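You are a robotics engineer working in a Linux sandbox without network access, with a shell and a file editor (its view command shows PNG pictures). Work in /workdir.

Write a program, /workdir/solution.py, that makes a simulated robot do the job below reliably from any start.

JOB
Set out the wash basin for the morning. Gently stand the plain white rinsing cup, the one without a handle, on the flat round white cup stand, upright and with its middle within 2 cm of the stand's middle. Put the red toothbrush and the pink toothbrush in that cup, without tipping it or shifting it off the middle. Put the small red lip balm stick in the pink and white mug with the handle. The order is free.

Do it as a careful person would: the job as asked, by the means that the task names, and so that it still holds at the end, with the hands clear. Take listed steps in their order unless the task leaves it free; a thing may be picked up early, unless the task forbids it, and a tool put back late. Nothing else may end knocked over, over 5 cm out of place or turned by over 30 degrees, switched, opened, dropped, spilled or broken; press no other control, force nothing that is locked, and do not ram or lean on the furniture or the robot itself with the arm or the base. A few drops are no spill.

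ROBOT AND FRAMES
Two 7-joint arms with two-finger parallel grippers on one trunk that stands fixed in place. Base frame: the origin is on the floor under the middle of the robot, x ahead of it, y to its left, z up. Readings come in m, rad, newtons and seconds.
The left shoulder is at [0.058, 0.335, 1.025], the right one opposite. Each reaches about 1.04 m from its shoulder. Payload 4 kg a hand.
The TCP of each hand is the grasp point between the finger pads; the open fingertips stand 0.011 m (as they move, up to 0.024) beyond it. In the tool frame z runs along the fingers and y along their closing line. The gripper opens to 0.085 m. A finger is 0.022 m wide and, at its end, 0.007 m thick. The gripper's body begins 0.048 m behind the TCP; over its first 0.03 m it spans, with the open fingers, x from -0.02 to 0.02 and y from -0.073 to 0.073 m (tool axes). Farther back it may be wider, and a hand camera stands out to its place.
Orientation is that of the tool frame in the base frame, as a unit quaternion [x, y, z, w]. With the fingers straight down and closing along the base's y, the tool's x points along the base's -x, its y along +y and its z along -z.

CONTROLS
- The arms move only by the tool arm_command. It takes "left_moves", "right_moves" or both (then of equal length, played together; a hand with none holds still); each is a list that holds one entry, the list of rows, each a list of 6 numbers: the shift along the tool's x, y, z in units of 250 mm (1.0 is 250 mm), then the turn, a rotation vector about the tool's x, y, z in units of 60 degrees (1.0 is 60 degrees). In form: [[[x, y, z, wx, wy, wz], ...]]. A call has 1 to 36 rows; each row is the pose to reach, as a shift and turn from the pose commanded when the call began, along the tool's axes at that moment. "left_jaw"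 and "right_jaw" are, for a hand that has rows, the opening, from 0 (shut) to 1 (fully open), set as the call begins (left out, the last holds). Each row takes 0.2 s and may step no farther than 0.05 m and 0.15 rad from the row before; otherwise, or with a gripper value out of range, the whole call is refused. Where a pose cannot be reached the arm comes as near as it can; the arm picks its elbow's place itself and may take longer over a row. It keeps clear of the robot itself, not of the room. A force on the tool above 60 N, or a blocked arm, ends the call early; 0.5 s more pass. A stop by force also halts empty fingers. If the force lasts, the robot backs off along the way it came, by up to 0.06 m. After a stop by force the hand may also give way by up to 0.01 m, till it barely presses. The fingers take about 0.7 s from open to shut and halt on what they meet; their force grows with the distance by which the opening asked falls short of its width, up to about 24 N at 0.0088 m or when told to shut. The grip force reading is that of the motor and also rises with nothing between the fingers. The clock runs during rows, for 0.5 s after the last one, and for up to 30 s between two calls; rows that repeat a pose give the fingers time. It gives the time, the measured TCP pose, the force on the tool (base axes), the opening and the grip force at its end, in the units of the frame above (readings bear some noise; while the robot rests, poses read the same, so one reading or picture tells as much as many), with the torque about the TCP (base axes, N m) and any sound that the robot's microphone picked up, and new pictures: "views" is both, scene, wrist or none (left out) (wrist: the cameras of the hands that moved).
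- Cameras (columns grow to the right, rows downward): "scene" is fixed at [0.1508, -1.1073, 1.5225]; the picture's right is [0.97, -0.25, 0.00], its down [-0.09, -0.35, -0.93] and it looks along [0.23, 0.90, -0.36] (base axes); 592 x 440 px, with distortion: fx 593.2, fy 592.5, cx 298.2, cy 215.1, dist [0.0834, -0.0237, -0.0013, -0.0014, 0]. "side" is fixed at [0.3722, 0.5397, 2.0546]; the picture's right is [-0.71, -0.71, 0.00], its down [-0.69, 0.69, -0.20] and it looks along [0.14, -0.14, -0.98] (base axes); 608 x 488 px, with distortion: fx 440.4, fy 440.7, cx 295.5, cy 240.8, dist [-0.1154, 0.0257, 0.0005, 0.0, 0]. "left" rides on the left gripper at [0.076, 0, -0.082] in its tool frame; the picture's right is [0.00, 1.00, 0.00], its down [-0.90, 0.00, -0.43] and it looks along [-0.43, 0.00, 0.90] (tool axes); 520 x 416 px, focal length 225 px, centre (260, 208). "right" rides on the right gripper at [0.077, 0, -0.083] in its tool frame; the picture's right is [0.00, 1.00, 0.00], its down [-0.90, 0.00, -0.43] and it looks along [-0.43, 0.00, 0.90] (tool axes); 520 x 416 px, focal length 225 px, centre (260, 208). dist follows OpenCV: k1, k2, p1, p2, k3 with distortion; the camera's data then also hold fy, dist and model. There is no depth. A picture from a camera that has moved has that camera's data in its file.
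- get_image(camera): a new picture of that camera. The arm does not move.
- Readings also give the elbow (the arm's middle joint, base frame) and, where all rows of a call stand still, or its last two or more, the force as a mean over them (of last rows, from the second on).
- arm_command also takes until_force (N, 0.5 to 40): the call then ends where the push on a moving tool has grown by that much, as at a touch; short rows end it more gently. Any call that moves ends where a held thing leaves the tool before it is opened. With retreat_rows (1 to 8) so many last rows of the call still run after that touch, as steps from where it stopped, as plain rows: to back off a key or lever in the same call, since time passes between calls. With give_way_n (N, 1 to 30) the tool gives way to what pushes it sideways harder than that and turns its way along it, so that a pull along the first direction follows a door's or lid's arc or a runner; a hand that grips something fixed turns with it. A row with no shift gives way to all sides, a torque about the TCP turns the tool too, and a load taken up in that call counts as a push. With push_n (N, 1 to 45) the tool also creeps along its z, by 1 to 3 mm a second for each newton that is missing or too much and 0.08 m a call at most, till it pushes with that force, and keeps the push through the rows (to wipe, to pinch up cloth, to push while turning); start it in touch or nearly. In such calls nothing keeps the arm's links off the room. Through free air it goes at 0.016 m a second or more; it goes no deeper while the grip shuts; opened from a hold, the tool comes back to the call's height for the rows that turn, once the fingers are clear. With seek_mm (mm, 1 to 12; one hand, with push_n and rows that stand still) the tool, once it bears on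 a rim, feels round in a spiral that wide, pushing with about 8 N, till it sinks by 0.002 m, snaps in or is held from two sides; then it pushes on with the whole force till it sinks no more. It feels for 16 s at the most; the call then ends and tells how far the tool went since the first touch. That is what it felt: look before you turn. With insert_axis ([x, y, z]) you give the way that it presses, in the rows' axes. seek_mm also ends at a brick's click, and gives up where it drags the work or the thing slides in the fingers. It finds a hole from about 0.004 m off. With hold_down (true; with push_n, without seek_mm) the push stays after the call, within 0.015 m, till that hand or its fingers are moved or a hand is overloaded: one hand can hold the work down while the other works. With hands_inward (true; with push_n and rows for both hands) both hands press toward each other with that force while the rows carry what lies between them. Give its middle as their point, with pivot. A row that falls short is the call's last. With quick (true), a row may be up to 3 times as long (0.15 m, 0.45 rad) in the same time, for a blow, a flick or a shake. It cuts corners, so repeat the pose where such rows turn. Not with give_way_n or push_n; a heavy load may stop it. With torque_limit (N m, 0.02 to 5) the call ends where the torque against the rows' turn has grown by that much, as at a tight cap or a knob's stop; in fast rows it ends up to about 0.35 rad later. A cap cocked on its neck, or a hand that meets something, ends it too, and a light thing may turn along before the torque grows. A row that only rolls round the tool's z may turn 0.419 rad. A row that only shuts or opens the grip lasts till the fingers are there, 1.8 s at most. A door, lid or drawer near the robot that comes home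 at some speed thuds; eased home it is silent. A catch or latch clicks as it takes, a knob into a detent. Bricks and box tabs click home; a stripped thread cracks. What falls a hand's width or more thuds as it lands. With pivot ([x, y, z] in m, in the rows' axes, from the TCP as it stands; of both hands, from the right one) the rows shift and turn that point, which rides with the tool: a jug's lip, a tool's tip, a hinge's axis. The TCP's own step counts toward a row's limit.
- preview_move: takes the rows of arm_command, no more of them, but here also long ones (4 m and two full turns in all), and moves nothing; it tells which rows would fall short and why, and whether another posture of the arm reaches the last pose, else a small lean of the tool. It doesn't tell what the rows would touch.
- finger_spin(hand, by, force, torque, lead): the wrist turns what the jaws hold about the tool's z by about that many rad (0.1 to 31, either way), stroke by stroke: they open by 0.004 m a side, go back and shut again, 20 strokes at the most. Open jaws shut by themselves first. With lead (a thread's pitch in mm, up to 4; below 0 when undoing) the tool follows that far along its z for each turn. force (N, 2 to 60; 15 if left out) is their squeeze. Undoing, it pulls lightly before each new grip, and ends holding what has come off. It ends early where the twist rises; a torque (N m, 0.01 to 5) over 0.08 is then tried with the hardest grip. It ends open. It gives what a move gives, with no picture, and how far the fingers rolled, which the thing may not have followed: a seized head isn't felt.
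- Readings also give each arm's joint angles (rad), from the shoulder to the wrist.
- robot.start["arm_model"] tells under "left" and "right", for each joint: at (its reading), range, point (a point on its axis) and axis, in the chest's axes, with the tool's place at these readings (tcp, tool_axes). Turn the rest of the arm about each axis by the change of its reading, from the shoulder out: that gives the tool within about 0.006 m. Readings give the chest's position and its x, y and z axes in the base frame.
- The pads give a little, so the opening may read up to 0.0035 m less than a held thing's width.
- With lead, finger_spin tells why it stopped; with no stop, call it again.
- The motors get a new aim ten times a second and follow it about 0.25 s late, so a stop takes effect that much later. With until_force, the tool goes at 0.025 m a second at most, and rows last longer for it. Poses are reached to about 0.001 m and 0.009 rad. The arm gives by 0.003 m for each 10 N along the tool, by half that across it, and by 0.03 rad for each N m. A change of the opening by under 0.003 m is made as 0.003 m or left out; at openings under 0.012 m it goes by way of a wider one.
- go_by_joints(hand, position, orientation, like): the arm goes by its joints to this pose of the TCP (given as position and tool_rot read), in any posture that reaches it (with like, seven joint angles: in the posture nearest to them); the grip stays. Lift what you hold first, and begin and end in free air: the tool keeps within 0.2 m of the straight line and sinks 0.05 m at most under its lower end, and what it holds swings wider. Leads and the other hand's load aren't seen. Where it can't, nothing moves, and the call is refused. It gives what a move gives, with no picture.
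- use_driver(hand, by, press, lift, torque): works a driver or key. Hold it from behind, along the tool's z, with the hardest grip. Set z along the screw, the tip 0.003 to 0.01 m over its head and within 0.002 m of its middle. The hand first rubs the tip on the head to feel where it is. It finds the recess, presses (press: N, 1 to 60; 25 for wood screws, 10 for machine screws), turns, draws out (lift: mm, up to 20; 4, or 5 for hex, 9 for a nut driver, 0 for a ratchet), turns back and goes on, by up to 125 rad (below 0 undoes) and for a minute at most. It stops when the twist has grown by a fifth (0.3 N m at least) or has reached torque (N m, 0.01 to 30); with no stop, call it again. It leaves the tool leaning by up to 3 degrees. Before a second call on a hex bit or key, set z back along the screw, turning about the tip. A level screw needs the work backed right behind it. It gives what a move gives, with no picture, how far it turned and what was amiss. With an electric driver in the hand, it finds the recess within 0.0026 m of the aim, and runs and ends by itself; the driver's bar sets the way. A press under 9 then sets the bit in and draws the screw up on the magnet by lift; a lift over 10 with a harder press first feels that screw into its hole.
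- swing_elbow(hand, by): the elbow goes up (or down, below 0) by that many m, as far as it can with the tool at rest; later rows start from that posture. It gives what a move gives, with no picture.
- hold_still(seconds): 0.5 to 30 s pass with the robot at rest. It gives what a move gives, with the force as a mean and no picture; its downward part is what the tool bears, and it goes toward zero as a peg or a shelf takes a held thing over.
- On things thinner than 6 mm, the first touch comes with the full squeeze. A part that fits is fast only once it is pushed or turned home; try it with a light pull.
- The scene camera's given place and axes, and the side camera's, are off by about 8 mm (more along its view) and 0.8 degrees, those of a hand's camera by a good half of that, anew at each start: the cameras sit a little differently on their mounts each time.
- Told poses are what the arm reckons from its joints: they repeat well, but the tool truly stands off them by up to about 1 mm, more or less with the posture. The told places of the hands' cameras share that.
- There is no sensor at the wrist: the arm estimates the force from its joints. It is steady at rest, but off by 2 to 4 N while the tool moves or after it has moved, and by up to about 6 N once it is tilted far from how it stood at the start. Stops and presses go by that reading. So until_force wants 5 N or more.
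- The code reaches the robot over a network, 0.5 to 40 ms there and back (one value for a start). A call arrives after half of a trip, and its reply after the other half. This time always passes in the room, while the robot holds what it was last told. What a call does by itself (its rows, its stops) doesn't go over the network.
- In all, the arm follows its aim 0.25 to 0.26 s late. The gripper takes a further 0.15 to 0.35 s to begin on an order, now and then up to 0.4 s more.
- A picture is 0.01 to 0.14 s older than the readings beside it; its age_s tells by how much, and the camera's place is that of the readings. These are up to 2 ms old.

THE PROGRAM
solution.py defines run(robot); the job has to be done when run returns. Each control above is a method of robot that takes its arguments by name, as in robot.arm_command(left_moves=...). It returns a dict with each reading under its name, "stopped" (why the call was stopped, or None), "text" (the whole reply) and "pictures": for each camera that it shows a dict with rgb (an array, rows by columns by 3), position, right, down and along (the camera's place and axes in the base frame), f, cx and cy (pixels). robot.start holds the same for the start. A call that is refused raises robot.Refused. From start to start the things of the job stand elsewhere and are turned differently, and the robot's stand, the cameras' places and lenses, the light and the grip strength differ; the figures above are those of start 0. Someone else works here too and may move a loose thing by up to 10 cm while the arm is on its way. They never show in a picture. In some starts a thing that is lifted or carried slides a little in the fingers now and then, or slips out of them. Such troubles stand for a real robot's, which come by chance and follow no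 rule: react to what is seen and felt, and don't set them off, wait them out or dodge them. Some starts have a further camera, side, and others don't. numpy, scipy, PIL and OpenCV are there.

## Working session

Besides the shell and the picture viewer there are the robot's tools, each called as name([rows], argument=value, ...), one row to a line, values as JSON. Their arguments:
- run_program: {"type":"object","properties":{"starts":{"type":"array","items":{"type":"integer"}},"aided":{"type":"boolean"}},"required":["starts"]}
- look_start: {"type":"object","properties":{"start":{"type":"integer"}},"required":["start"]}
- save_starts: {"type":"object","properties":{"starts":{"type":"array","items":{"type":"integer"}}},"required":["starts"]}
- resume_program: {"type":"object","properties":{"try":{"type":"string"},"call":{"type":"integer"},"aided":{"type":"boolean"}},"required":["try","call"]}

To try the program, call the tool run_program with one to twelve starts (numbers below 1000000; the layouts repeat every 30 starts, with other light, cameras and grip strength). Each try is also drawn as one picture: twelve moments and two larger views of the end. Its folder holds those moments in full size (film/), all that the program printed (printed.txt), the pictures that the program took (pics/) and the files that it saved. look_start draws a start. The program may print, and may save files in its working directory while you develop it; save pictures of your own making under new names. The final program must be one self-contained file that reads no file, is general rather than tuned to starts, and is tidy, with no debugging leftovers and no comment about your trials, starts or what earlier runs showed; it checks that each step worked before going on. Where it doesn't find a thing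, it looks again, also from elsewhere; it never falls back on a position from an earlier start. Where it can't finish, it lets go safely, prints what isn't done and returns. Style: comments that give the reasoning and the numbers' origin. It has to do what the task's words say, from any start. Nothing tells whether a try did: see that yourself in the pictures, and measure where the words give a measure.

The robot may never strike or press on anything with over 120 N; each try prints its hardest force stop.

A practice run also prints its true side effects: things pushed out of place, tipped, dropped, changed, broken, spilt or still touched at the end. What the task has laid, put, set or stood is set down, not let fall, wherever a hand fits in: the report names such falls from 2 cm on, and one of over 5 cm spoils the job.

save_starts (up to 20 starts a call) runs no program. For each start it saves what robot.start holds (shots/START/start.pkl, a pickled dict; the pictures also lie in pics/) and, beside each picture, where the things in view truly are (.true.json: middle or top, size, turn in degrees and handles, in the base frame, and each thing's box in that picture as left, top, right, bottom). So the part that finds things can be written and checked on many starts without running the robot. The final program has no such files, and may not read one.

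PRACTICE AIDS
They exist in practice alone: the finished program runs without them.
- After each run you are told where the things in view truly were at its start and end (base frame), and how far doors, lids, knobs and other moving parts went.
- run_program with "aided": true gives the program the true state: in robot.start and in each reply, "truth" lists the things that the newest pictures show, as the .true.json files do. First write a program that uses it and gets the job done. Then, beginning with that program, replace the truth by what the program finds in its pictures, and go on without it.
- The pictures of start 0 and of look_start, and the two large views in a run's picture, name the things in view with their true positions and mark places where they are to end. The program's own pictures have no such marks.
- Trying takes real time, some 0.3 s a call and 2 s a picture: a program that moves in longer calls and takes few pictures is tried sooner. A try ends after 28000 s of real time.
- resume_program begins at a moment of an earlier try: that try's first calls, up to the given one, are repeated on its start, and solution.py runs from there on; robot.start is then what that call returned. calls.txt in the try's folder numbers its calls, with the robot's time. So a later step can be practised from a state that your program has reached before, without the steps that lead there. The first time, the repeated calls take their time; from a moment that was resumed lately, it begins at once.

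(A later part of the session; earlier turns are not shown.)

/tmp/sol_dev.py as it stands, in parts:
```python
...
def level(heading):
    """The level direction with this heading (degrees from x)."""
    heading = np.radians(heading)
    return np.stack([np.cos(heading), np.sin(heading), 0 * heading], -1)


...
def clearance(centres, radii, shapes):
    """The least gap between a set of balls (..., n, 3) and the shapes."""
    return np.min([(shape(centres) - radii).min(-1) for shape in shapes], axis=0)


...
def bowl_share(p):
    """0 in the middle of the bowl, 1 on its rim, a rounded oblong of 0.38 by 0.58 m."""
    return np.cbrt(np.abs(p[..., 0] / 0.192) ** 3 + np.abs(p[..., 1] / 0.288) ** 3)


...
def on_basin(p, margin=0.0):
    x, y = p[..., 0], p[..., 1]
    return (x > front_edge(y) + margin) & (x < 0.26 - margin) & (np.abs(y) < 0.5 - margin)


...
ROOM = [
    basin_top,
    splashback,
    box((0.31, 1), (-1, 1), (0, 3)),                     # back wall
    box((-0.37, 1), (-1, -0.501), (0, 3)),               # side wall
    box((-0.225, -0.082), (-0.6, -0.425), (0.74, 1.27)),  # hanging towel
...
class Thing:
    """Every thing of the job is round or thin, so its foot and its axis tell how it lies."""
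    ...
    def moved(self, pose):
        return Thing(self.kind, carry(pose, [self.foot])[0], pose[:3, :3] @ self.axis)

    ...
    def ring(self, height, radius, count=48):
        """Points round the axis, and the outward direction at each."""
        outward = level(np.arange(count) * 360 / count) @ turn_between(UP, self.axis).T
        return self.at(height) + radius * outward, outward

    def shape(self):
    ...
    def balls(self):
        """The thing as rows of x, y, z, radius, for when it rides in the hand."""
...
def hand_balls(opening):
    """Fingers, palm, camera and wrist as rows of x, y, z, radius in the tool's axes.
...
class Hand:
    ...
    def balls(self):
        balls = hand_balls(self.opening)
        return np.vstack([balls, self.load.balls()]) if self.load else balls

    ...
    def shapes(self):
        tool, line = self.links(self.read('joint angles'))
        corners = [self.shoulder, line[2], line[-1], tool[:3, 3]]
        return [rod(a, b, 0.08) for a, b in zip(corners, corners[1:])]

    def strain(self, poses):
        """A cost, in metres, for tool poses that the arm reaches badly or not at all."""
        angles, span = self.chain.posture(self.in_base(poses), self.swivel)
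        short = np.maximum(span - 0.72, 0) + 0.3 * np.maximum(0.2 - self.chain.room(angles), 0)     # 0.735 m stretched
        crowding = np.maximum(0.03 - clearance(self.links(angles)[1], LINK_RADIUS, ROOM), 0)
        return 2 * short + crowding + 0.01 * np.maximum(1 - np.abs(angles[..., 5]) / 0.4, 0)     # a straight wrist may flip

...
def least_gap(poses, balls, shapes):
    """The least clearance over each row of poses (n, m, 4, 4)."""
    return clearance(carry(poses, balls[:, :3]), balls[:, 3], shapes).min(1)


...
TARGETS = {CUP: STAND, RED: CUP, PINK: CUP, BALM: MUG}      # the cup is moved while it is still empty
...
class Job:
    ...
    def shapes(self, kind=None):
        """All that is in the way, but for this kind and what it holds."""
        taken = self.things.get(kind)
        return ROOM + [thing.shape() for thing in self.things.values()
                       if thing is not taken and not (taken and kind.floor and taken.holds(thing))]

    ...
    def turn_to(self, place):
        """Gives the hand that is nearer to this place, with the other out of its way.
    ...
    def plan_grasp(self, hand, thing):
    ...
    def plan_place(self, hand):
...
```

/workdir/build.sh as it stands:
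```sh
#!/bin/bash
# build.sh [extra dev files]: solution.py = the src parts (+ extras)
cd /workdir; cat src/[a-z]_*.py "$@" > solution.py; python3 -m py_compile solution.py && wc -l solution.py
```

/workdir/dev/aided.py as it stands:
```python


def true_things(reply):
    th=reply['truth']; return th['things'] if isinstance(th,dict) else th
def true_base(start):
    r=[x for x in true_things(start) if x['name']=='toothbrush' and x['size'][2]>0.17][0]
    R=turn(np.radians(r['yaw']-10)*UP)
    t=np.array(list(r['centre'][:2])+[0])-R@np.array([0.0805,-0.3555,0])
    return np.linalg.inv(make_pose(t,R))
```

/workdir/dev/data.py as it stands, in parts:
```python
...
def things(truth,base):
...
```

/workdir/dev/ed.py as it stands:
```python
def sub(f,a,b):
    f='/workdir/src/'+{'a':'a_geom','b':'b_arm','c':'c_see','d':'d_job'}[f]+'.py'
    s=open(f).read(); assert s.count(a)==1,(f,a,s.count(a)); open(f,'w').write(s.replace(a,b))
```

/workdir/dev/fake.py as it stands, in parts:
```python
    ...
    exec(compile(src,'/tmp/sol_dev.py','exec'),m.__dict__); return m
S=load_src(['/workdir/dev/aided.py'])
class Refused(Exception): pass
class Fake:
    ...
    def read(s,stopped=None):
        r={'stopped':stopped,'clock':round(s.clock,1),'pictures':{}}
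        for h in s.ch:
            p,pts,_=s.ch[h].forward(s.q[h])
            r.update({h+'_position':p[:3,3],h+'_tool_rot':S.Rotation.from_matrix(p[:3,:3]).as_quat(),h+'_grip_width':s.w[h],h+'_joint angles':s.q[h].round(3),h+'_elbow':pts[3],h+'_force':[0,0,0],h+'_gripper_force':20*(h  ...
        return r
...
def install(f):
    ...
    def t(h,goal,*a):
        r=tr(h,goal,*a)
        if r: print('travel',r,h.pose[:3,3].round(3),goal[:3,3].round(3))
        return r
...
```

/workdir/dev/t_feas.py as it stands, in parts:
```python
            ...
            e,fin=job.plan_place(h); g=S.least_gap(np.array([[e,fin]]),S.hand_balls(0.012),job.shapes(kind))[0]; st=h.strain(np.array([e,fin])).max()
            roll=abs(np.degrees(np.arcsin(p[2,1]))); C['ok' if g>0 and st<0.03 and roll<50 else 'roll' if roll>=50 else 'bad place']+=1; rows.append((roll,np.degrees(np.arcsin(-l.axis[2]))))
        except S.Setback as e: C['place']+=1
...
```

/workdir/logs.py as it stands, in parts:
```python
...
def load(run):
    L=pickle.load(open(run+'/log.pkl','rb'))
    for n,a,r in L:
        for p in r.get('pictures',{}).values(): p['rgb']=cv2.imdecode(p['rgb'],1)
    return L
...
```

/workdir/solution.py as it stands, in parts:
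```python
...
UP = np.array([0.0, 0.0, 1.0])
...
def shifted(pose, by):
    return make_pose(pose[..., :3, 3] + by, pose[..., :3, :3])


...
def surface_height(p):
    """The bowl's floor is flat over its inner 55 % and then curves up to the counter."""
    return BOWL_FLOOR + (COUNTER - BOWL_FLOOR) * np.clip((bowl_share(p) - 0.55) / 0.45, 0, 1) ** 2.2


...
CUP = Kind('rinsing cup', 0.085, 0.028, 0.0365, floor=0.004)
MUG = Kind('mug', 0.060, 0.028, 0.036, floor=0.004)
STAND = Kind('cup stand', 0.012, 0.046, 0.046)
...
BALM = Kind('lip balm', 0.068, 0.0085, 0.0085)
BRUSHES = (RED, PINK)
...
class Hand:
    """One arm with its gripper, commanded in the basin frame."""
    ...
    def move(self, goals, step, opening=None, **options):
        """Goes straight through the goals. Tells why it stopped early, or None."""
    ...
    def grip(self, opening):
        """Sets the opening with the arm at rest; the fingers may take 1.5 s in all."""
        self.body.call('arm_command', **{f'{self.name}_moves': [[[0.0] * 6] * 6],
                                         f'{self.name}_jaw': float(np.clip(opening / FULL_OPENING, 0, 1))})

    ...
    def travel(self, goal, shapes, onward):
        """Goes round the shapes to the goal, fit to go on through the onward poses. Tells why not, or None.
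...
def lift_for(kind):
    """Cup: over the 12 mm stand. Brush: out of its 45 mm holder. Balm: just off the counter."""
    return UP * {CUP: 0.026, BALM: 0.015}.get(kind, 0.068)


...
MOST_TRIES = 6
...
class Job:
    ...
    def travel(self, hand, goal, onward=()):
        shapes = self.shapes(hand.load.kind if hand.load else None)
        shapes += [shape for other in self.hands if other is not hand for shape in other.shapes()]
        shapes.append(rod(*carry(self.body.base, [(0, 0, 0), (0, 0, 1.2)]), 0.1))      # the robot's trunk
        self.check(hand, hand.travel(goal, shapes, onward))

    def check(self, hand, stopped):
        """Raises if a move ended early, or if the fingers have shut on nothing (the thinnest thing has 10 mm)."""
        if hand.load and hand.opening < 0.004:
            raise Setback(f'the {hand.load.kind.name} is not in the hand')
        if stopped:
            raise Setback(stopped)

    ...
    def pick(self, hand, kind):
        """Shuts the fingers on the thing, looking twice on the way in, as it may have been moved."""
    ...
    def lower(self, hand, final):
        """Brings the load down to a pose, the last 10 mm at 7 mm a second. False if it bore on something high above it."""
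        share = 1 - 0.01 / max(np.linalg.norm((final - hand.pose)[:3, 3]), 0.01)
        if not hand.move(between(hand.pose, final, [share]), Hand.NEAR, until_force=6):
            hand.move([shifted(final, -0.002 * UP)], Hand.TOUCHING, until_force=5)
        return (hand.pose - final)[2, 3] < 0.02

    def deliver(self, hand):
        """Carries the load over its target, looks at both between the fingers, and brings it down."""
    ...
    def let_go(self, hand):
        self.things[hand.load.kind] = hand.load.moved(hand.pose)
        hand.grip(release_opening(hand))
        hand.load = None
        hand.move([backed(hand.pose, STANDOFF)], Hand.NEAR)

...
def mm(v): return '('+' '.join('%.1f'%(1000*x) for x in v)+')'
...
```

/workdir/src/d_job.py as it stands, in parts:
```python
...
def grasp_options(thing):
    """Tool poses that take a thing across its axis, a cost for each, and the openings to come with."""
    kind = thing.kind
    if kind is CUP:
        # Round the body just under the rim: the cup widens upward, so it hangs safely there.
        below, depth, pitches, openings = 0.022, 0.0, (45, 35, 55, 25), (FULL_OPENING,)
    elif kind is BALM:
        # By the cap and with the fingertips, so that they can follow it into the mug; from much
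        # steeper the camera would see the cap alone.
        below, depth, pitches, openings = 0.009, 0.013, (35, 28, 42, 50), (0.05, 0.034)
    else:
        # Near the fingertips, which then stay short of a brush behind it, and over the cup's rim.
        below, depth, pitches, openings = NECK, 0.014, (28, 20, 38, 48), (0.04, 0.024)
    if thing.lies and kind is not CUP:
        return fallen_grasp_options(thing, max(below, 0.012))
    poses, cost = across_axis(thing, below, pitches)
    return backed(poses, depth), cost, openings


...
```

```bash
cd /workdir && cat > dev/t_moved.py <<'E'
"share of moved cups / balms for which a grasp and a place are planned"
import sys; sys.path.insert(0,'/workdir/dev')
from fake import *
from collections import Counter
kind={'cup':S.CUP,'balm':S.BALM}[sys.argv[1]]; ALL=Counter(); bad=[]
for n in map(int,sys.argv[2:]):
    f=Fake(n); install(f); job=S.Job(f); job.body.base=f.base; job.things=dict(f.things)
    rng=np.random.default_rng(n); C=Counter(); home=f.things[kind].foot; tgt=job.things[S.TARGETS[kind]].foot
    while sum(C.values())<15:
        foot=home+S.level(rng.uniform(0,360))*rng.uniform(0.03,0.1); t=S.Thing(kind,foot,S.UP); b=t.balls()
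        if S.bowl_share(t.ring(0,kind.foot_radius)[0]).min()<1.0 or not S.on_basin(t.foot,kind.foot_radius): continue
        gap=S.clearance(b[:,:3],b[:,3],S.ROOM[1:]+[x.shape() for k,x in job.things.items() if k is not kind])
        if gap<0.002: continue
        job.things[kind]=t; h=job.turn_to(tgt); h.load=None
        try:
            p,o=job.plan_grasp(h,t)
        except S.Setback as e: C[str(e).replace(kind.name,'')]+=1; bad.append((n,*(foot[:2]*1000).round(),round(gap*1000))); continue
        h.load=t.moved(np.linalg.inv(p)); w=2*kind.top_radius-0.002; f.w[h.name]=w; job.body.readings=f.read()
        try:
            e,fin=job.plan_place(h); g=S.least_gap(np.array([[e,fin]]),S.hand_balls(w),job.shapes(kind))[0]; st=h.strain(np.array([e,fin])).max()
            C['ok' if g>0 and st<0.03 else 'bad place']+=1
        except S.Setback as e: C['place']+=1
        h.load=None; f.w[h.name]=0.085; job.body.readings=f.read()
    ALL+=C
print(dict(ALL)); print(*[tuple(map(int,b)) for b in bad])
E
python3 dev/t_moved.py cup $(seq 0 29) & python3 dev/t_moved.py balm $(seq 0 29) > /tmp/b.txt; wait; cat /tmp/b.txt; grep -h "MOVED rinsing cup.*None" runs/*/debug.txt
```

```text
{'ok': 384, 'no room to take the ': 66}
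(1, -16, -462, 3) (2, -5, -458, 7) (3, -32, -449, 14) (4, 54, -446, 12) (5, -36, -437, 10) (6, 52, -449, 15) (6, -39, -453, 7) (7, 64, -454, 7) (7, 59, -450, 11) (9, 62, -448, 8) (9, 63, -446, 6) (10, 105, -398, 3) (10, -42, -443, 3) (10, -36, -444, 9) (11, -36, -457, 8) (11, 61, -462, 3) (12, -42, -450, 4) (12, 67, -462, 2) (12, 59, -446, 8) (12, -39, -434, 7) (13, 62, -442, 3) (13, 57, -442, 7) (14, -32, -454, 10) (14, 73, -461, 4) (14, -32, -460, 5) (15, -38, -444, 7) (16, -30, -460, 5) (16, -30, -457, 7) (16, 78, -455, 3) (16, 66, -456, 8) (17, -32, -461, 4) (17, -38, -455, 8) (18, 55, -446, 11) (18, 59, -454, 10) (18, 55, -425, 2) (18, 56, -452, 13) (18, -28, -439, 17) (19, 79, -462, 3) (19, 66, -454, 6) (19, -42, -435, 4) (20, 56, -452, 12) (20, -32, -446, 14) (21, 47, -395, 2) (21, -40, -428, 6) (22, -40, -431, 6) (22, 61, -462, 2) (22, -37, -444, 9) (22, -43, -435, 2) (23, 53, -447, 13) (23, 64, -445, 5) (23, 57, -453, 11) (24, 66, -444, 4) (24, -30, -459, 6) (24, 58, -448, 10) (24, -31, -457, 7) (24, -41, -436, 4) (26, -43, -446, 3) (26, -36, -462, 2) (27, 55, -441, 8) (27, -43, -460, 2) (27, 84, -462, 2) (28, 77, -460, 4) (28, -32, -449, 14) (28, 64, -459, 5) (28, -19, -456, 9) (29, 59, -441, 4)
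Still running in the background as job /tmp/bash_jobs.1000/e364ac646913 (pid 6858).
```

```bash
cd /workdir && sleep 60; cat /tmp/bash_jobs.1000/e364ac646913/stdout | tail -n +3; cat /tmp/bash_jobs.1000/e364ac646913/rc; for f in $(grep -l "cup is no longer" runs/00[6-9]*/debug.txt runs/01[023]*/debug.txt); do echo $f $(grep "found.* rinsing cup" $f | head -2 | sed 's/.*cup (\([-0-9.]* [-0-9.]*\).*/(\1)/') $(grep "found.* cup stand" $f | head -1 | sed 's/.*stand (\([-0-9.]* [-0-9.]*\).*/stand (\1)/'); done
```

```text
{'ok': 447, 'place': 1, 'no room to take the ': 2}
(22, 160, 426, 8) (24, 57, 415, 12)
  ** MOVED rinsing cup (15.0 -34.0 0.0) tilt 0 busy None clock 29.2
  ** #37 MOVED rinsing cup (28.0 12.0 0.0) yaw 0.0 tilt 0 busy None
  ** #20 MOVED rinsing cup (-59.0 11.0 0.0) yaw 2.0 tilt 0 busy None
  ** #11 MOVED rinsing cup (-79.0 45.0 0.0) yaw -5.0 tilt 0 busy None
  ** #16 MOVED rinsing cup (-45.0 44.0 0.0) yaw 2.0 tilt 0 busy None
0
runs/009_start60/debug.txt (1.9 -340.2) (-12.3 -374.9) stand (-98.2 -367.0)
runs/012_start145/debug.txt (22.4 -435.1) (-1.5 -346.9) stand (-105.7 -331.4)
runs/012_start147/debug.txt (23.4 -436.0) (22.9 -372.7) stand (-85.9 -349.3)
runs/013_start154/debug.txt (17.9 -441.2) (18.9 -353.8) stand (-97.3 -367.2)
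runs/013_start155/debug.txt (22.0 -435.2) (-12.9 -395.1) stand (-108.1 -329.8)
runs/013_start159/debug.txt (19.2 -451.8) (2.0 -426.5) stand (-97.6 -368.4)
```

```bash
cd /workdir && cp src/d_job.py /tmp/d_keep.py && sed -i 's/below, depth, pitches, openings = 0.022, 0.0, (45, 35, 55, 25), (FULL_OPENING,)/below, depth, pitches, openings = 0.014, 0.008, (45, 35, 55, 25, 65), (FULL_OPENING,)/' src/d_job.py && timeout 550 python3 dev/t_moved.py cup $(seq 0 14); cp /tmp/d_keep.py src/d_job.py
```

```text
{'ok': 210, 'no room to take the ': 15}
(3, -32, -449, 14) (6, -39, -453, 7) (7, 64, -454, 7) (7, 59, -450, 11) (9, 62, -448, 8) (9, 63, -446, 6) (10, -42, -443, 3) (12, -42, -450, 4) (12, 67, -462, 2) (12, 59, -446, 8) (13, 62, -442, 3) (13, 57, -442, 7) (14, -32, -454, 10) (14, 73, -461, 4) (14, -32, -460, 5)
```

```bash
cd /workdir && python3 - <<'E'
import sys; sys.path.insert(0,'dev')
from ed import sub
# safe put-back
sub('d','''    def transfer(self, kind):
        hand = self.turn_to(self.things[TARGETS[kind]].foot)
        self.pick(hand, kind)
        taken = hand.pose
        lifted = shifted(taken, lift_for(kind))
        try:
            self.check(hand, None)
            self.check(hand, hand.move([lifted], Hand.NEAR))
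            self.deliver(hand)
        except Setback:
            hand.grip(0)
            if hand.opening > 0.004:        # still held: it goes back to where it stood
                with suppress(Setback):
                    hand.move([shifted(hand.pose, 0.02 * UP)], Hand.NEAR)
                    self.travel(hand, lifted)
                    self.lower(hand, taken)
            raise
        finally:
            self.let_go(hand)
''','''    def put_back(self, hand, taken):
        """Brings the load back to where it was taken or, if there is no way there, straight down."""
        hand.move([shifted(hand.pose, 0.02 * UP)], Hand.NEAR)
        try:
            self.travel(hand, shifted(taken, lift_for(hand.load.kind)))
        except Setback:
            foot = hand.load.moved(hand.pose).foot
            taken = shifted(hand.pose, (surface_height(foot) - foot[2]) * UP)
        self.lower(hand, taken)

    def transfer(self, kind):
        hand = self.turn_to(self.things[TARGETS[kind]].foot)
        self.pick(hand, kind)
        taken = hand.pose
        try:
            self.check(hand, None)
            self.check(hand, hand.move([shifted(taken, lift_for(kind))], Hand.NEAR))
            self.deliver(hand)
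        except (Setback, self.body.robot.Refused):
            hand.grip(0)        # a stop may have halted the fingers, so only now does the opening tell
            if hand.opening > EMPTY:
                self.put_back(hand, taken)
            raise
        finally:
            self.let_go(hand)
''')
sub('d','''        """Raises if a move ended early, or if the fingers have shut on nothing (the thinnest thing has 10 mm)."""
        if hand.load and hand.opening < 0.004:''','''        """Raises if a move ended early, or if the fingers have shut on nothing."""
        if hand.load and hand.opening < EMPTY:''')
sub('d','''MOST_TRIES = 6
''','''MOST_TRIES = 6
EMPTY = 0.004       # a smaller opening holds nothing: the thinnest thing has 10 mm, and the pads give by 3.5
''')
sub('d','''            except Setback as why:
                print(f'Setback with''','''            except (Setback, self.body.robot.Refused) as why:
                print(f'Setback with''')
sub('d','''    except Setback as why:
        print(f'Stopped: {why}')''','''    except (Setback, robot.Refused) as why:
        print(f'Stopped: {why}')''')
# balm lean
sub('d','''        lean = max(30 + np.degrees(np.arcsin(load.axis[2])), 0)
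        entry, foot = target.top + 0.02 * UP, target.top - (depth - 0.002 - lean / 7000) * UP - lean / 2500 * way
''','''        # Leaning, it stands on its foot's edge, and off the middle so that it stays within the rim.
        lean = max(30 + np.degrees(np.arcsin(load.axis[2])), 0)
        leaning = np.sin(np.radians(lean)) * (BALM.foot_radius * UP - 0.4 * depth * way)
        entry, foot = target.top + 0.02 * UP, target.top - (depth - 0.002) * UP + leaning
''')
sub('d','''    """Tool poses with the load over its target, and with it as it is let go."""''',
'''    """Tool poses with the load over its target, and with it as it is let go, a few millimetres off the floor at most."""''')
# comments that state reasons
sub('d','''# the true outline gets 0.4 to 0.7''','''# the gripper and the things on the counter hide much of the outline''')
sub('d','''# a brush that hasn't turned in the fingers shows within 5 mm''','''# more than the picture's error: it has turned in the fingers''')
sub('d','''        # 0.35 to 0.9 if it is there'''.lstrip(),'''# else the vessel has been moved''')
sub('c','''# Half-way between the support of a true outline and the best that anything else gets.''',
'''# The mean support from which a thing counts as found. White on white has faint edges, and pink is
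# a weak tint, so those need less than the red things and the stand, which has its shadow round it.''')
sub('c','''"""Fits the basin anew with nearer views added, which brings it to 5 mm.''','''"""Fits the basin anew with nearer views added, as the fingers must pass close by what stands on it.''')
sub('c','''dark against the room, measured from many mounts.''','''dark against the room; in mm, triangulated in its own pictures.''')
sub('c','''measured in many pictures laid over each other."""''','''measured in hand camera pictures laid over each other."""''')
sub('d','''        return kind in self.things and target and target.tilt < 7 and self.tries[kind] < MOST_TRIES''',
'''        return kind in self.things and target and target.upright and self.tries[kind] < MOST_TRIES''')
sub('d','''thing.tilt < 8 and np.linalg''','''thing.upright and np.linalg''')
sub('a','''    @property
    def lies(self):''','''    @property
    def upright(self):
        return self.tilt < 7        # with its edge on the stand the cup leans by 12 degrees or more

    @property
    def lies(self):''')
sub('c','''    doubt = 7 if kind is CUP or kind in BRUSHES else 30     # degrees; the tilt of a low or small thing shows poorly
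    if thing.tilt > doubt or abs(thing.foot[2] - rest) > 0.018:''','''    upright = thing.tilt < 30 if kind in (STAND, MUG, BALM) else thing.upright      # a low thing's tilt shows poorly
    if not upright or abs(thing.foot[2] - rest) > 0.018:''')
E
./build.sh; python3 - <<'E'
import ast,re
s=open('/workdir/solution.py').read(); t=ast.parse(s)
names=set()
for n in ast.walk(t):
    if isinstance(n,(ast.FunctionDef,ast.ClassDef)): names.add(n.name)
    if isinstance(n,ast.Name) and isinstance(n.ctx,ast.Store): names.add(n.id)
    if isinstance(n,ast.alias): names.add((n.asname or n.name))
    if isinstance(n,ast.arg): names.add(n.arg)
print('used once:',[n for n in names if len(re.findall(r'\b'+re.escape(n)+r'\b',s))<2])
print([(i+1,len(l)) for i,l in enumerate(s.splitlines()) if len(l)>125])
E
sed -n '/^# -* choosing grasps/,/^# -* the job/p' solution.py
```

```text
1432 solution.py
used once: []
[(269, 126), (553, 129), (668, 161), (796, 131), (799, 133), (871, 132), (1015, 127), (1202, 133), (1309, 132), (1316, 136)]
# ---------------------------------------------------------------- choosing grasps and places

STANDOFF = 0.09         # from here the hand camera sees all of a thing, clear of the fingers
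ENOUGH = 0.014          # more clearance than this is worth nothing to a plan
HOVER = 0.01            # for a thin thing that lies, the fingertips feel their way down from this height


def least_gap(poses, balls, shapes):
    """The least clearance over each row of poses (n, m, 4, 4)."""
    return clearance(carry(poses, balls[:, :3]), balls[:, 3], shapes).min(1)


def way_in(poses):
    """Poses along the last stretch to a grasp, or the first stretch away from a place."""
    return between(poses, backed(poses, STANDOFF), np.linspace(0, 1, 7))


def merit(hand, gaps, ways):
    """Clearance up to what is enough, less the arm's strain and any needless sideways approach."""
    ahead = unit((ways[:, 0, :3, 3] - hand.shoulder) * (1, 1, 0))
    askew = np.abs(np.sum(ahead * ways[:, 0, :3, 1], axis=-1))
    return np.minimum(gaps, ENOUGH) - hand.strain(ways).max(1) - 0.001 * askew


def across_axis(thing, below, pitches):
    """Tool poses from all round that point at a thing's axis, so far below its top. The first pitch costs least."""
    heading, pitch = combinations(np.arange(-180, 180, 5), pitches)
    poses = make_pose(thing.at(thing.kind.length - below), turn_between(UP, thing.axis) @ aim(heading, pitch))
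    return poses, 0.00005 * np.abs(pitch - pitches[0])


def grasp_options(thing):
    """Tool poses that take a thing across its axis, a cost for each, and the openings to come with."""
    kind = thing.kind
    if kind is CUP:
        # Round the body just under the rim: the cup widens upward, so it hangs safely there.
        below, depth, pitches, openings = 0.022, 0.0, (45, 35, 55, 25), (FULL_OPENING,)
    elif kind is BALM:
        # By the cap and with the fingertips, so that they can follow it into the mug; from much
        # steeper the camera would see the cap alone.
        below, depth, pitches, openings = 0.009, 0.013, (35, 28, 42, 50), (0.05, 0.034)
    else:
        # Near the fingertips, which then stay short of a brush behind it, and over the cup's rim.
        below, depth, pitches, openings = NECK, 0.014, (28, 20, 38, 48), (0.04, 0.024)
    if thing.lies and kind is not CUP:
        return fallen_grasp_options(thing, max(below, 0.012))
    poses, cost = across_axis(thing, below, pitches)
    return backed(poses, depth), cost, openings


def fallen_grasp_options(thing, below):
    """The same for a thin thing that lies: with the fingertips, by its top or else by its other end."""
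    by_top, by_foot = (across_axis(end, below, (30, 15, 45, 0, -15)) for end in (thing, thing.end_for_end()))
    poses = shifted(backed(np.concatenate([by_top[0], by_foot[0]]), fingertip(0)), HOVER * UP)
    cost = np.concatenate([by_top[1], by_foot[1] + 0.006])
    # With the jaws aslant one finger meets the counter first; from 25 degrees on the other would miss the thing.
    slant = np.abs(poses[:, 2, 1]) / np.sin(np.radians(25))
    keep = (slant < 1) & (poses[:, 2, 2] < 0)
    return poses[keep], (cost + 0.005 * slant)[keep], (2 * thing.kind.top_radius + 0.014,)


def lift_for(kind):
    """Cup: over the 12 mm stand. Brush: out of its 45 mm holder. Balm: just off the counter."""
    return UP * {CUP: 0.026, BALM: 0.015}.get(kind, 0.068)


def release_opening(hand):
    """Little room is needed, and little is there beside the balm in the mug."""
    return {CUP: FULL_OPENING, BALM: 0.027}.get(hand.load.kind, hand.opening + 0.014)


def place_options(load, target, crowded):
    """Tool poses with the load over its target, and with it as it is let go, a few millimetres off the floor at most."""
    spin, side = combinations(np.arange(0, 360, 10), 0 if load.kind is CUP else np.arange(0, 360, 15))
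    way, depth = level(side), target.kind.length - target.kind.floor
    if load.kind is CUP:
        entry, foot, lean = target.top + 0.014 * UP, target.top, 0
    elif load.kind is BALM:
        # Upright, unless it was taken so squarely that the fingers must slope more to clear the rim.
        # Leaning, it stands on its foot's edge, and off the middle so that it stays within the rim.
        lean = max(30 + np.degrees(np.arcsin(load.axis[2])), 0)
        leaning = np.sin(np.radians(lean)) * (BALM.foot_radius * UP - 0.4 * depth * way)
        entry, foot = target.top + 0.02 * UP, target.top - (depth - 0.002) * UP + leaning
    elif crowded:
        # The second brush goes down by the wall, beside the first.
        entry, foot, lean = target.top + 0.025 * UP + 0.018 * way, target.top - (depth - 0.004) * UP + 0.014 * way, 5
    else:
        # The first leans across the cup much as it will lie by itself, which leaves room on both sides.
        entry, foot, lean = target.top + 0.025 * UP, target.top - (depth - 0.004) * UP - 0.010 * way, 20
    upright = turn(np.radians(spin)[:, None] * UP) @ turn_between(load.axis, UP)
    half, whole = (turn(np.radians(share * lean) * np.cross(UP, way)) @ upright for share in (0.5, 1))
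    return make_pose(entry - half @ load.foot, half), make_pose(foot - whole @ load.foot, whole)


# ---------------------------------------------------------------- the job
```

```bash
cd /workdir && wc -l solution.py && awk 'length>125 {print FILENAME": "FNR": "length}' solution.py && cat build.sh && sed -n 1,420p solution.py
```

```text
1432 solution.py
solution.py: 269: 126
solution.py: 553: 129
solution.py: 668: 161
solution.py: 796: 131
solution.py: 799: 133
solution.py: 871: 132
solution.py: 1015: 127
solution.py: 1202: 133
solution.py: 1309: 132
solution.py: 1316: 136
#!/bin/bash
# build.sh [extra dev files]: solution.py = the src parts (+ extras)
cd /workdir; cat src/[a-z]_*.py "$@" > solution.py; python3 -m py_compile solution.py && wc -l solution.py
"""Sets out the wash basin: cup on its stand, two toothbrushes in it, lip balm in the mug.

The program finds the basin in the pictures and works in the basin's frame: origin on the
floor under the middle of the bowl, x towards the mirror, y to the left, z up, in metres.
Each step starts from a fresh look and ends with one, so a thing that was moved or has
slipped is simply taken up again from where it is seen.
"""
import copy
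from collections import Counter
from contextlib import suppress
from dataclasses import dataclass, replace

import cv2
import numpy as np
from scipy import ndimage
from scipy.spatial.transform import Rotation

UP = np.array([0.0, 0.0, 1.0])


class Setback(Exception):
    """A step did not go as planned and may be tried anew."""


# ---------------------------------------------------------------- poses

def unit(v):
    v = np.asarray(v, float)
    return v / np.maximum(np.linalg.norm(v, axis=-1, keepdims=True), 1e-12)


def turn(rotation_vector):
    v = np.asarray(rotation_vector, float)
    return Rotation.from_rotvec(v.reshape(-1, 3)).as_matrix().reshape(v.shape[:-1] + (3, 3))


def turn_of(matrix):
    return Rotation.from_matrix(matrix.reshape(-1, 3, 3)).as_rotvec().reshape(matrix.shape[:-1])


def turn_between(a, b):
    """The least turn that brings direction a to direction b."""
    axis = np.cross(a, b)
    angle = np.arctan2(np.linalg.norm(axis, axis=-1), np.sum(a * b, axis=-1))
    return turn(unit(axis) * angle[..., None])


def make_pose(position, axes=np.eye(3)):
    """4 x 4 pose(s); like the other helpers it takes whole arrays of them."""
    position = np.asarray(position, float)
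    pose = np.zeros(np.broadcast_shapes(position.shape[:-1], axes.shape[:-2]) + (4, 4))
    pose[..., :3, :3], pose[..., :3, 3], pose[..., 3, 3] = axes, position, 1.0
    return pose


def carry(pose, points):
    """Points (n, 3) given in a pose's axes, seen from outside: (..., n, 3)."""
    return np.asarray(points) @ np.swapaxes(pose[..., :3, :3], -1, -2) + pose[..., None, :3, 3]


def shifted(pose, by):
    return make_pose(pose[..., :3, 3] + by, pose[..., :3, :3])


def backed(pose, distance):
    """The tool drawn back along its fingers."""
    return shifted(pose, -distance * pose[..., :3, 2])


def between(a, b, shares):
    """Poses on the straight way from a to b: (..., len(shares), 4, 4)."""
    shares = np.asarray(shares, float)[:, None]
    a, b = a[..., None, :, :], b[..., None, :, :]
    swing = turn_of(np.swapaxes(a[..., :3, :3], -1, -2) @ b[..., :3, :3])
    return make_pose(a[..., :3, 3] + shares * (b - a)[..., :3, 3], a[..., :3, :3] @ turn(shares * swing))


def level(heading):
    """The level direction with this heading (degrees from x)."""
    heading = np.radians(heading)
    return np.stack([np.cos(heading), np.sin(heading), 0 * heading], -1)


def heading_of(direction):
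    return np.degrees(np.arctan2(direction[..., 1], direction[..., 0]))


def aim(heading, pitch):
    """Tool axes with the fingers pitched down by so many degrees, jaws level, camera on top."""
    ahead, pitch = level(heading), np.radians(np.asarray(pitch, float))[..., None]
    z = ahead * np.cos(pitch) - UP * np.sin(pitch)
    x = ahead * np.sin(pitch) + UP * np.cos(pitch)
    return np.stack([x, np.cross(z, x), z], -1)


def combinations(*values):
    return [grid.ravel() for grid in np.meshgrid(*values, indexing='ij')]


# ---------------------------------------------------------------- shapes
# A shape is a function that tells how far points are from it.

def box(x, y, z):
    low, high = np.array([x, y, z], float).T

    def distance(p):
        out = np.maximum(low - p, p - high)
        return np.linalg.norm(np.maximum(out, 0), axis=-1) + np.minimum(out.max(-1), 0)
    return distance


def rod(a, b, radius):
    a, along = np.asarray(a, float), np.subtract(b, a)

    def distance(p):
        share = np.clip((p - a) @ along / (along @ along), 0, 1)
        return np.linalg.norm(p - a - share[..., None] * along, axis=-1) - radius
    return distance


def turned_shape(foot, axis, profile, wall):
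    """A hollow round thing, from its wall's line as (radius, height) points."""
    pieces = [rod(a, b, wall / 2) for a, b in zip(profile, profile[1:])]

    def distance(p):
        height = (p - foot) @ axis
        radius = np.linalg.norm(p - foot - height[..., None] * axis, axis=-1)
        return np.min([piece(np.stack([radius, height], -1)) for piece in pieces], axis=0)
    return distance


def clearance(centres, radii, shapes):
    """The least gap between a set of balls (..., n, 3) and the shapes."""
    return np.min([(shape(centres) - radii).min(-1) for shape in shapes], axis=0)


# ---------------------------------------------------------------- the basin and what is round it
# Measured by triangulation with the hand camera; counter, bowl and wall also by touch.

COUNTER = 0.790
BOWL_FLOOR = 0.643


def bowl_share(p):
    """0 in the middle of the bowl, 1 on its rim, a rounded oblong of 0.38 by 0.58 m."""
    return np.cbrt(np.abs(p[..., 0] / 0.192) ** 3 + np.abs(p[..., 1] / 0.288) ** 3)


def surface_height(p):
    """The bowl's floor is flat over its inner 55 % and then curves up to the counter."""
    return BOWL_FLOOR + (COUNTER - BOWL_FLOOR) * np.clip((bowl_share(p) - 0.55) / 0.45, 0, 1) ** 2.2


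def front_edge(y):
    """The counter's front bows out towards the user."""
    return -0.238 + np.interp(np.abs(y), [0, 0.1, 0.2, 0.3, 0.4, 0.5], [0, 0.007, 0.027, 0.057, 0.09, 0.123])


def on_basin(p, margin=0.0):
    x, y = p[..., 0], p[..., 1]
    return (x > front_edge(y) + margin) & (x < 0.26 - margin) & (np.abs(y) < 0.5 - margin)


def basin_top(p):
    """Height over the counter or bowl; on the bowl's steep wall the true gap is about half of it."""
    share = bowl_share(p)
    over = (p[..., 2] - surface_height(p)) * np.where((share > 0.7) & (share < 1), 0.55, 1.0)
    return np.maximum(over, front_edge(p[..., 1]) - p[..., 0])


def splashback(p):
    """It leans back by 30 degrees from the counter's rear edge."""
    return (0.25 - p[..., 0]) * 0.866 + (p[..., 2] - COUNTER) * 0.5


ROOM = [
    basin_top,
    splashback,
    box((0.31, 1), (-1, 1), (0, 3)),                     # back wall
    box((-0.37, 1), (-1, -0.501), (0, 3)),               # side wall
    box((-0.225, -0.082), (-0.6, -0.425), (0.74, 1.27)),  # hanging towel
    box((-0.26, -0.045), (-0.6, -0.435), (1.22, 1.45)),  # towel ring
    box((-0.50, 0.3), (0.522, 1.2), (0, 1.04)),          # washing machine
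    box((-0.30, 0.1), (0.57, 1.2), (1.0, 1.13)),         # tissue box on it
    box((0.21, 1), (-1, 1), (1.10, 3)),                  # mirror cabinet
    box((0.16, 1), (0.26, 0.51), (1.11, 3)),             # its left door, which stands ajar
    box((0.225, 1), (-0.33, 0.06), (0, 0.875)),          # ledge of the tap
    rod((0.185, -0.064, 0.912), (0.28, -0.064, 0.92), 0.033),   # spout
    rod((0.205, -0.268, 0.93), (0.28, -0.268, 0.91), 0.028),    # tap lever
    rod((0.263, 0.022, 0.86), (0.263, 0.022, 0.89), 0.015),     # drain knob
    rod((0.281, -0.392, 0.948), (0.29, -0.392, 1.0), 0.04),     # hanging sponge
    rod((0.079, -0.352, 0.79), (0.079, -0.352, 0.82), 0.017),   # the two toothbrush holders
    rod((0.144, -0.285, 0.79), (0.144, -0.285, 0.833), 0.02),
    # Keep-out zones for the toiletries that are no part of the job.
    rod((0.105, -0.398, 0.80), (0.105, -0.398, 0.89), 0.019),   # toothpaste tube
    box((0.097, 0.113), (-0.425, -0.371), (0.87, 0.946)),       # its flat end
    rod((0.171, -0.430, 0.80), (0.171, -0.430, 0.965), 0.012),  # blue toothbrush
    rod((0.143, -0.316, 0.80), (0.144, -0.317, 0.947), 0.007),  # white toothbrush
    box((0.162, 0.236), (0.225, 0.315), (0.7, 0.815)),          # soap
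]


# ---------------------------------------------------------------- the things of the job

@dataclass(frozen=True)
class Kind:
    """Measures of a thing: length from foot to top, radius at the foot and at the top."""
    name: str
    length: float
    foot_radius: float
    top_radius: float
    floor: float = 0.0      # height of a vessel's inner floor; 0 for a solid thing


CUP = Kind('rinsing cup', 0.085, 0.028, 0.0365, floor=0.004)
MUG = Kind('mug', 0.060, 0.028, 0.036, floor=0.004)
STAND = Kind('cup stand', 0.012, 0.046, 0.046)
RED = Kind('red toothbrush', 0.175, 0.006, 0.006)
PINK = Kind('pink toothbrush', 0.155, 0.006, 0.006)
BALM = Kind('lip balm', 0.068, 0.0085, 0.0085)
BRUSHES = (RED, PINK)
NECK = 0.049    # a brush is held this far from its top: the pads clear its 28 mm head, whose bristles would tip it


@dataclass
class Thing:
    """Every thing of the job is round or thin, so its foot and its axis tell how it lies."""
    kind: Kind
    foot: np.ndarray
    axis: np.ndarray

    def at(self, height):
        return self.foot + np.multiply.outer(height, self.axis)

    @property
    def top(self):
        return self.at(self.kind.length)

    @property
    def middle(self):
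        return self.at(self.kind.length / 2)

    @property
    def tilt(self):
        return np.degrees(np.arccos(np.clip(self.axis[2], -1, 1)))

    @property
    def upright(self):
        return self.tilt < 7        # with its edge on the stand the cup leans by 12 degrees or more

    @property
    def lies(self):
        return self.tilt > 48       # a brush in the cup leans by 32 degrees at most

    def moved(self, pose):
        return Thing(self.kind, carry(pose, [self.foot])[0], pose[:3, :3] @ self.axis)

    def end_for_end(self):
        return Thing(self.kind, self.top, -self.axis)

    def apart(self, other):
        return max(np.linalg.norm(self.foot - other.foot), np.linalg.norm(self.top - other.top))

    def holds(self, other):
        """Whether the other thing's lower part, 45 mm from its foot, is within this vessel."""
        offset = other.at(0.045) - self.foot
        height = offset @ self.axis
        slack = 0.012 * (other.kind in BRUSHES)     # its foot is hidden, and it would not stay standing outside
        return 0.02 < height < self.kind.length and np.linalg.norm(offset - height * self.axis) < self.kind.top_radius + slack

    def ring(self, height, radius, count=48):
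        """Points round the axis, and the outward direction at each."""
        outward = level(np.arange(count) * 360 / count) @ turn_between(UP, self.axis).T
        return self.at(height) + radius * outward, outward

    def shape(self):
        kind = self.kind
        if kind.floor:
            profile = [(0, 0.003), (kind.foot_radius - 0.002, 0.003), (kind.top_radius - 0.002, kind.length - 0.002)]
            return turned_shape(self.foot, self.axis, profile, 0.004)
        if kind is STAND:
            return turned_shape(self.foot, self.axis, [(0, 0.006), (kind.top_radius - 0.006, 0.006)], kind.length)
        radius = kind.top_radius
        return rod(self.at(radius / 2), self.at(kind.length - radius / 2), radius)

    def balls(self):
        """The thing as rows of x, y, z, radius, for when it rides in the hand."""
        kind = self.kind
        if kind.floor:
            rings = [self.ring(0.003 + share * (kind.length - 0.006), radius - 0.003, 16)[0] for share, radius
                     in zip((0, 0.5, 1), np.linspace(kind.foot_radius, kind.top_radius, 3))]
            return np.c_[np.vstack(rings), np.full(48, 0.003)]
        radius = kind.top_radius
        centres = self.at(np.arange(radius, kind.length, 0.012))
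        return np.c_[centres, np.full(len(centres), radius)]


# ---------------------------------------------------------------- the arms

FULL_OPENING = 0.085
UPPER_ARM, FOREARM, WRIST_TO_TCP = 0.421, 0.314, 0.310     # from the arm model's joint points
LINK_RADIUS = 0.055


def fingertip(opening):
    """How far the tips stand beyond the TCP: they swing on links of 57 mm (0.011 open, 0.024 shut)."""
    return np.sqrt(0.0572 ** 2 - (opening / 2 - 0.0048) ** 2) - 0.033


def hand_balls(opening):
    """Fingers, palm, camera and wrist as rows of x, y, z, radius in the tool's axes.

    The measures come from the robot's description and from its pictures.
    """
    inner, tip = opening / 2, fingertip(opening)
    knuckle = np.array([inner + 0.008, tip - 0.048])
    heel = knuckle + (0.018, -0.007)
    crank = np.array([0.055, -0.067]) + np.array([0.007, -0.024]) * opening / FULL_OPENING
    links = [((inner + 0.0035, tip - 0.0035), (inner + 0.0035, tip - 0.034), 5, (-0.0075, 0, 0.0075), 0.0035),
             ((inner + 0.008, tip - 0.014), knuckle + (0.002, 0.008), 3, (0,), 0.007),
             (knuckle, (0.0127, -0.081), 5, (-0.013, 0, 0.013), 0.0065),
             (heel, crank, 5, (-0.007, 0.007), 0.007)]
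    balls = [(x, side * y, z, radius) for a, b, count, xs, radius in links
             for y, z in np.linspace(a, b, count) for x in xs for side in (-1, 1)]
    balls += [(0, y, -0.056, 0.008) for y in (-0.009, 0, 0.009)]                          # palm plate
    balls += [(x, y, -0.086, 0.02) for x in (-0.017, 0.017) for y in (-0.02, 0.02)]       # palm
    balls += [(0, 0, -0.11, 0.04), (0, 0, -0.14, 0.043), (-0.047, 0, -0.107, 0.022)]      # body, plug
    balls += [(0, 0, z, 0.048) for z in (-0.18, -0.22, -0.26)] + [(0, 0, -WRIST_TO_TCP, 0.065)]
    balls += [(0.086, 0, -0.098, 0.026), (0.055, 0, -0.112, 0.016)]                       # camera, bracket
    balls += [(0.058, y, -0.158, 0.02) for y in (-0.03, 0, 0.03)]                         # wrist housing
    return np.array(balls)


def euler_angles(axes):
    """The turns about z, y and z again that give these axes, the middle one positive."""
    return np.stack([np.arctan2(axes[..., 1, 2], axes[..., 0, 2]), np.arccos(np.clip(axes[..., 2, 2], -1, 1)),
                     np.arctan2(axes[..., 2, 1], -axes[..., 2, 0])], -1)


class Chain:
    """One arm's joints in the base frame, built from the robot's own arm model."""

    def __init__(self, start, name):
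        model = start['arm_model'][name]
        chest = make_pose(start['chest position'], np.array(start['chest axes'], float).T)
        self.zero, self.stops = np.array(model['at']), np.array(model['range'])
        self.points = carry(chest, model['point'])
        self.axes = unit(np.array(model['axis']) @ chest[:3, :3].T)
        self.tool = chest @ make_pose(model['tcp'], Rotation.from_matrix(np.array(model['tool_axes']).T).as_matrix())
        self.senses = np.sign(self.forward(np.zeros(7))[2].sum(1))      # the two arms are mirror images

    def forward(self, angles):
        """The tool's pose, and a point and the axis of each joint."""
        spins = turn(self.axes * (angles - self.zero)[..., None])
        links = make_pose(self.points - (spins @ self.points[:, :, None])[..., 0], spins)
        for joint in range(1, 7):
            links[..., joint, :, :] = links[..., joint - 1, :, :] @ links[..., joint, :, :]
        points = carry(links, self.points[:, None])[..., 0, :]
        return links[..., 6, :, :] @ self.tool, points, (links[..., :3, :3] @ self.axes[:, :, None])[..., 0]

    def room(self, angles):
        """How far the nearest joint is from its stop; below zero beyond it."""
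        return np.minimum(angles - self.stops[:, 0], self.stops[:, 1] - angles).min(-1)

    def posture(self, poses, swivel):
        """Joint angles for tool poses, and the span from shoulder to wrist.

        The elbow is swung to the left of its highest place by the swivel. This is the ideal arm,
        with ball joints for shoulder and wrist; the real one differs by a centimetre.
        """
        reach = backed(poses, WRIST_TO_TCP)[..., :3, 3] - self.points[1]
        span, along = np.linalg.norm(reach, axis=-1, keepdims=True), unit(reach)
        ahead = np.minimum((UPPER_ARM ** 2 - FOREARM ** 2 + span ** 2) / (2 * span), UPPER_ARM - 1e-4)
        upward = unit(UP - along[..., 2:] * along)
        outward = np.cos(swivel) * upward + np.sin(swivel) * np.cross(upward, along)
        elbow = ahead * along + np.sqrt(UPPER_ARM ** 2 - ahead ** 2) * outward
        upper, fore, hinge = unit(elbow), unit(reach - elbow), np.cross(outward, along)
        shoulder_axes, forearm_axes = (np.stack([np.cross(hinge, z), hinge, z], -1) for z in (upper, fore))
        wrist_axes = np.swapaxes(forearm_axes, -1, -2) @ (poses[..., :3, :3] * (-1, -1, 1))
        bend = np.arccos(np.clip(np.sum(upper * fore, axis=-1, keepdims=True), -1, 1))
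        angles = self.senses * np.concatenate([euler_angles(shoulder_axes), bend, euler_angles(wrist_axes)], -1)
        flipped = (angles * (1, 1, 1, 1, 1, -1, 1) + np.pi * np.array([1, 1, 1, 1, 2, 1, 2])) % (2 * np.pi) - np.pi
        return np.where((self.room(flipped) > self.room(angles) + 0.1)[..., None], flipped, angles), span[..., 0]

    def solve(self, goal, angles):
        """The least change of the joints that reaches the goal, as the arm itself does; None if none."""
        for _ in range(60):
            pose, points, axes = self.forward(angles)
            miss = np.r_[goal[:3, 3] - pose[:3, 3], 0.3 * turn_of(goal[:3, :3] @ pose[:3, :3].T)]
            if np.linalg.norm(miss) < 5e-4:
                return angles
            jacobian = np.vstack([np.cross(axes, pose[:3, 3] - points).T, 0.3 * axes.T])
            step = jacobian.T @ np.linalg.solve(jacobian @ jacobian.T + 1e-4 * np.eye(6), miss)
            angles = np.clip(angles + step * min(1, 0.3 / np.abs(step).max()), *self.stops.T)
        return None

    def follow(self, poses, angles):
        """The postures that the arm will take along a row of poses; None if it would fall short."""
        postures = []
        for pose in poses:
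            angles = self.solve(pose, angles)
            if angles is None:
                return None
            postures.append(angles)
        return np.array(postures)


class Body:
    """The robot, its newest readings, and where it stands before the basin."""

    def __init__(self, robot):
        self.robot, self.readings = robot, robot.start
        self.base = np.eye(4)       # the base frame's pose in the basin frame

    def call(self, control, **arguments):
        self.readings = getattr(self.robot, control)(**arguments)
        return self.readings


class Hand:
```

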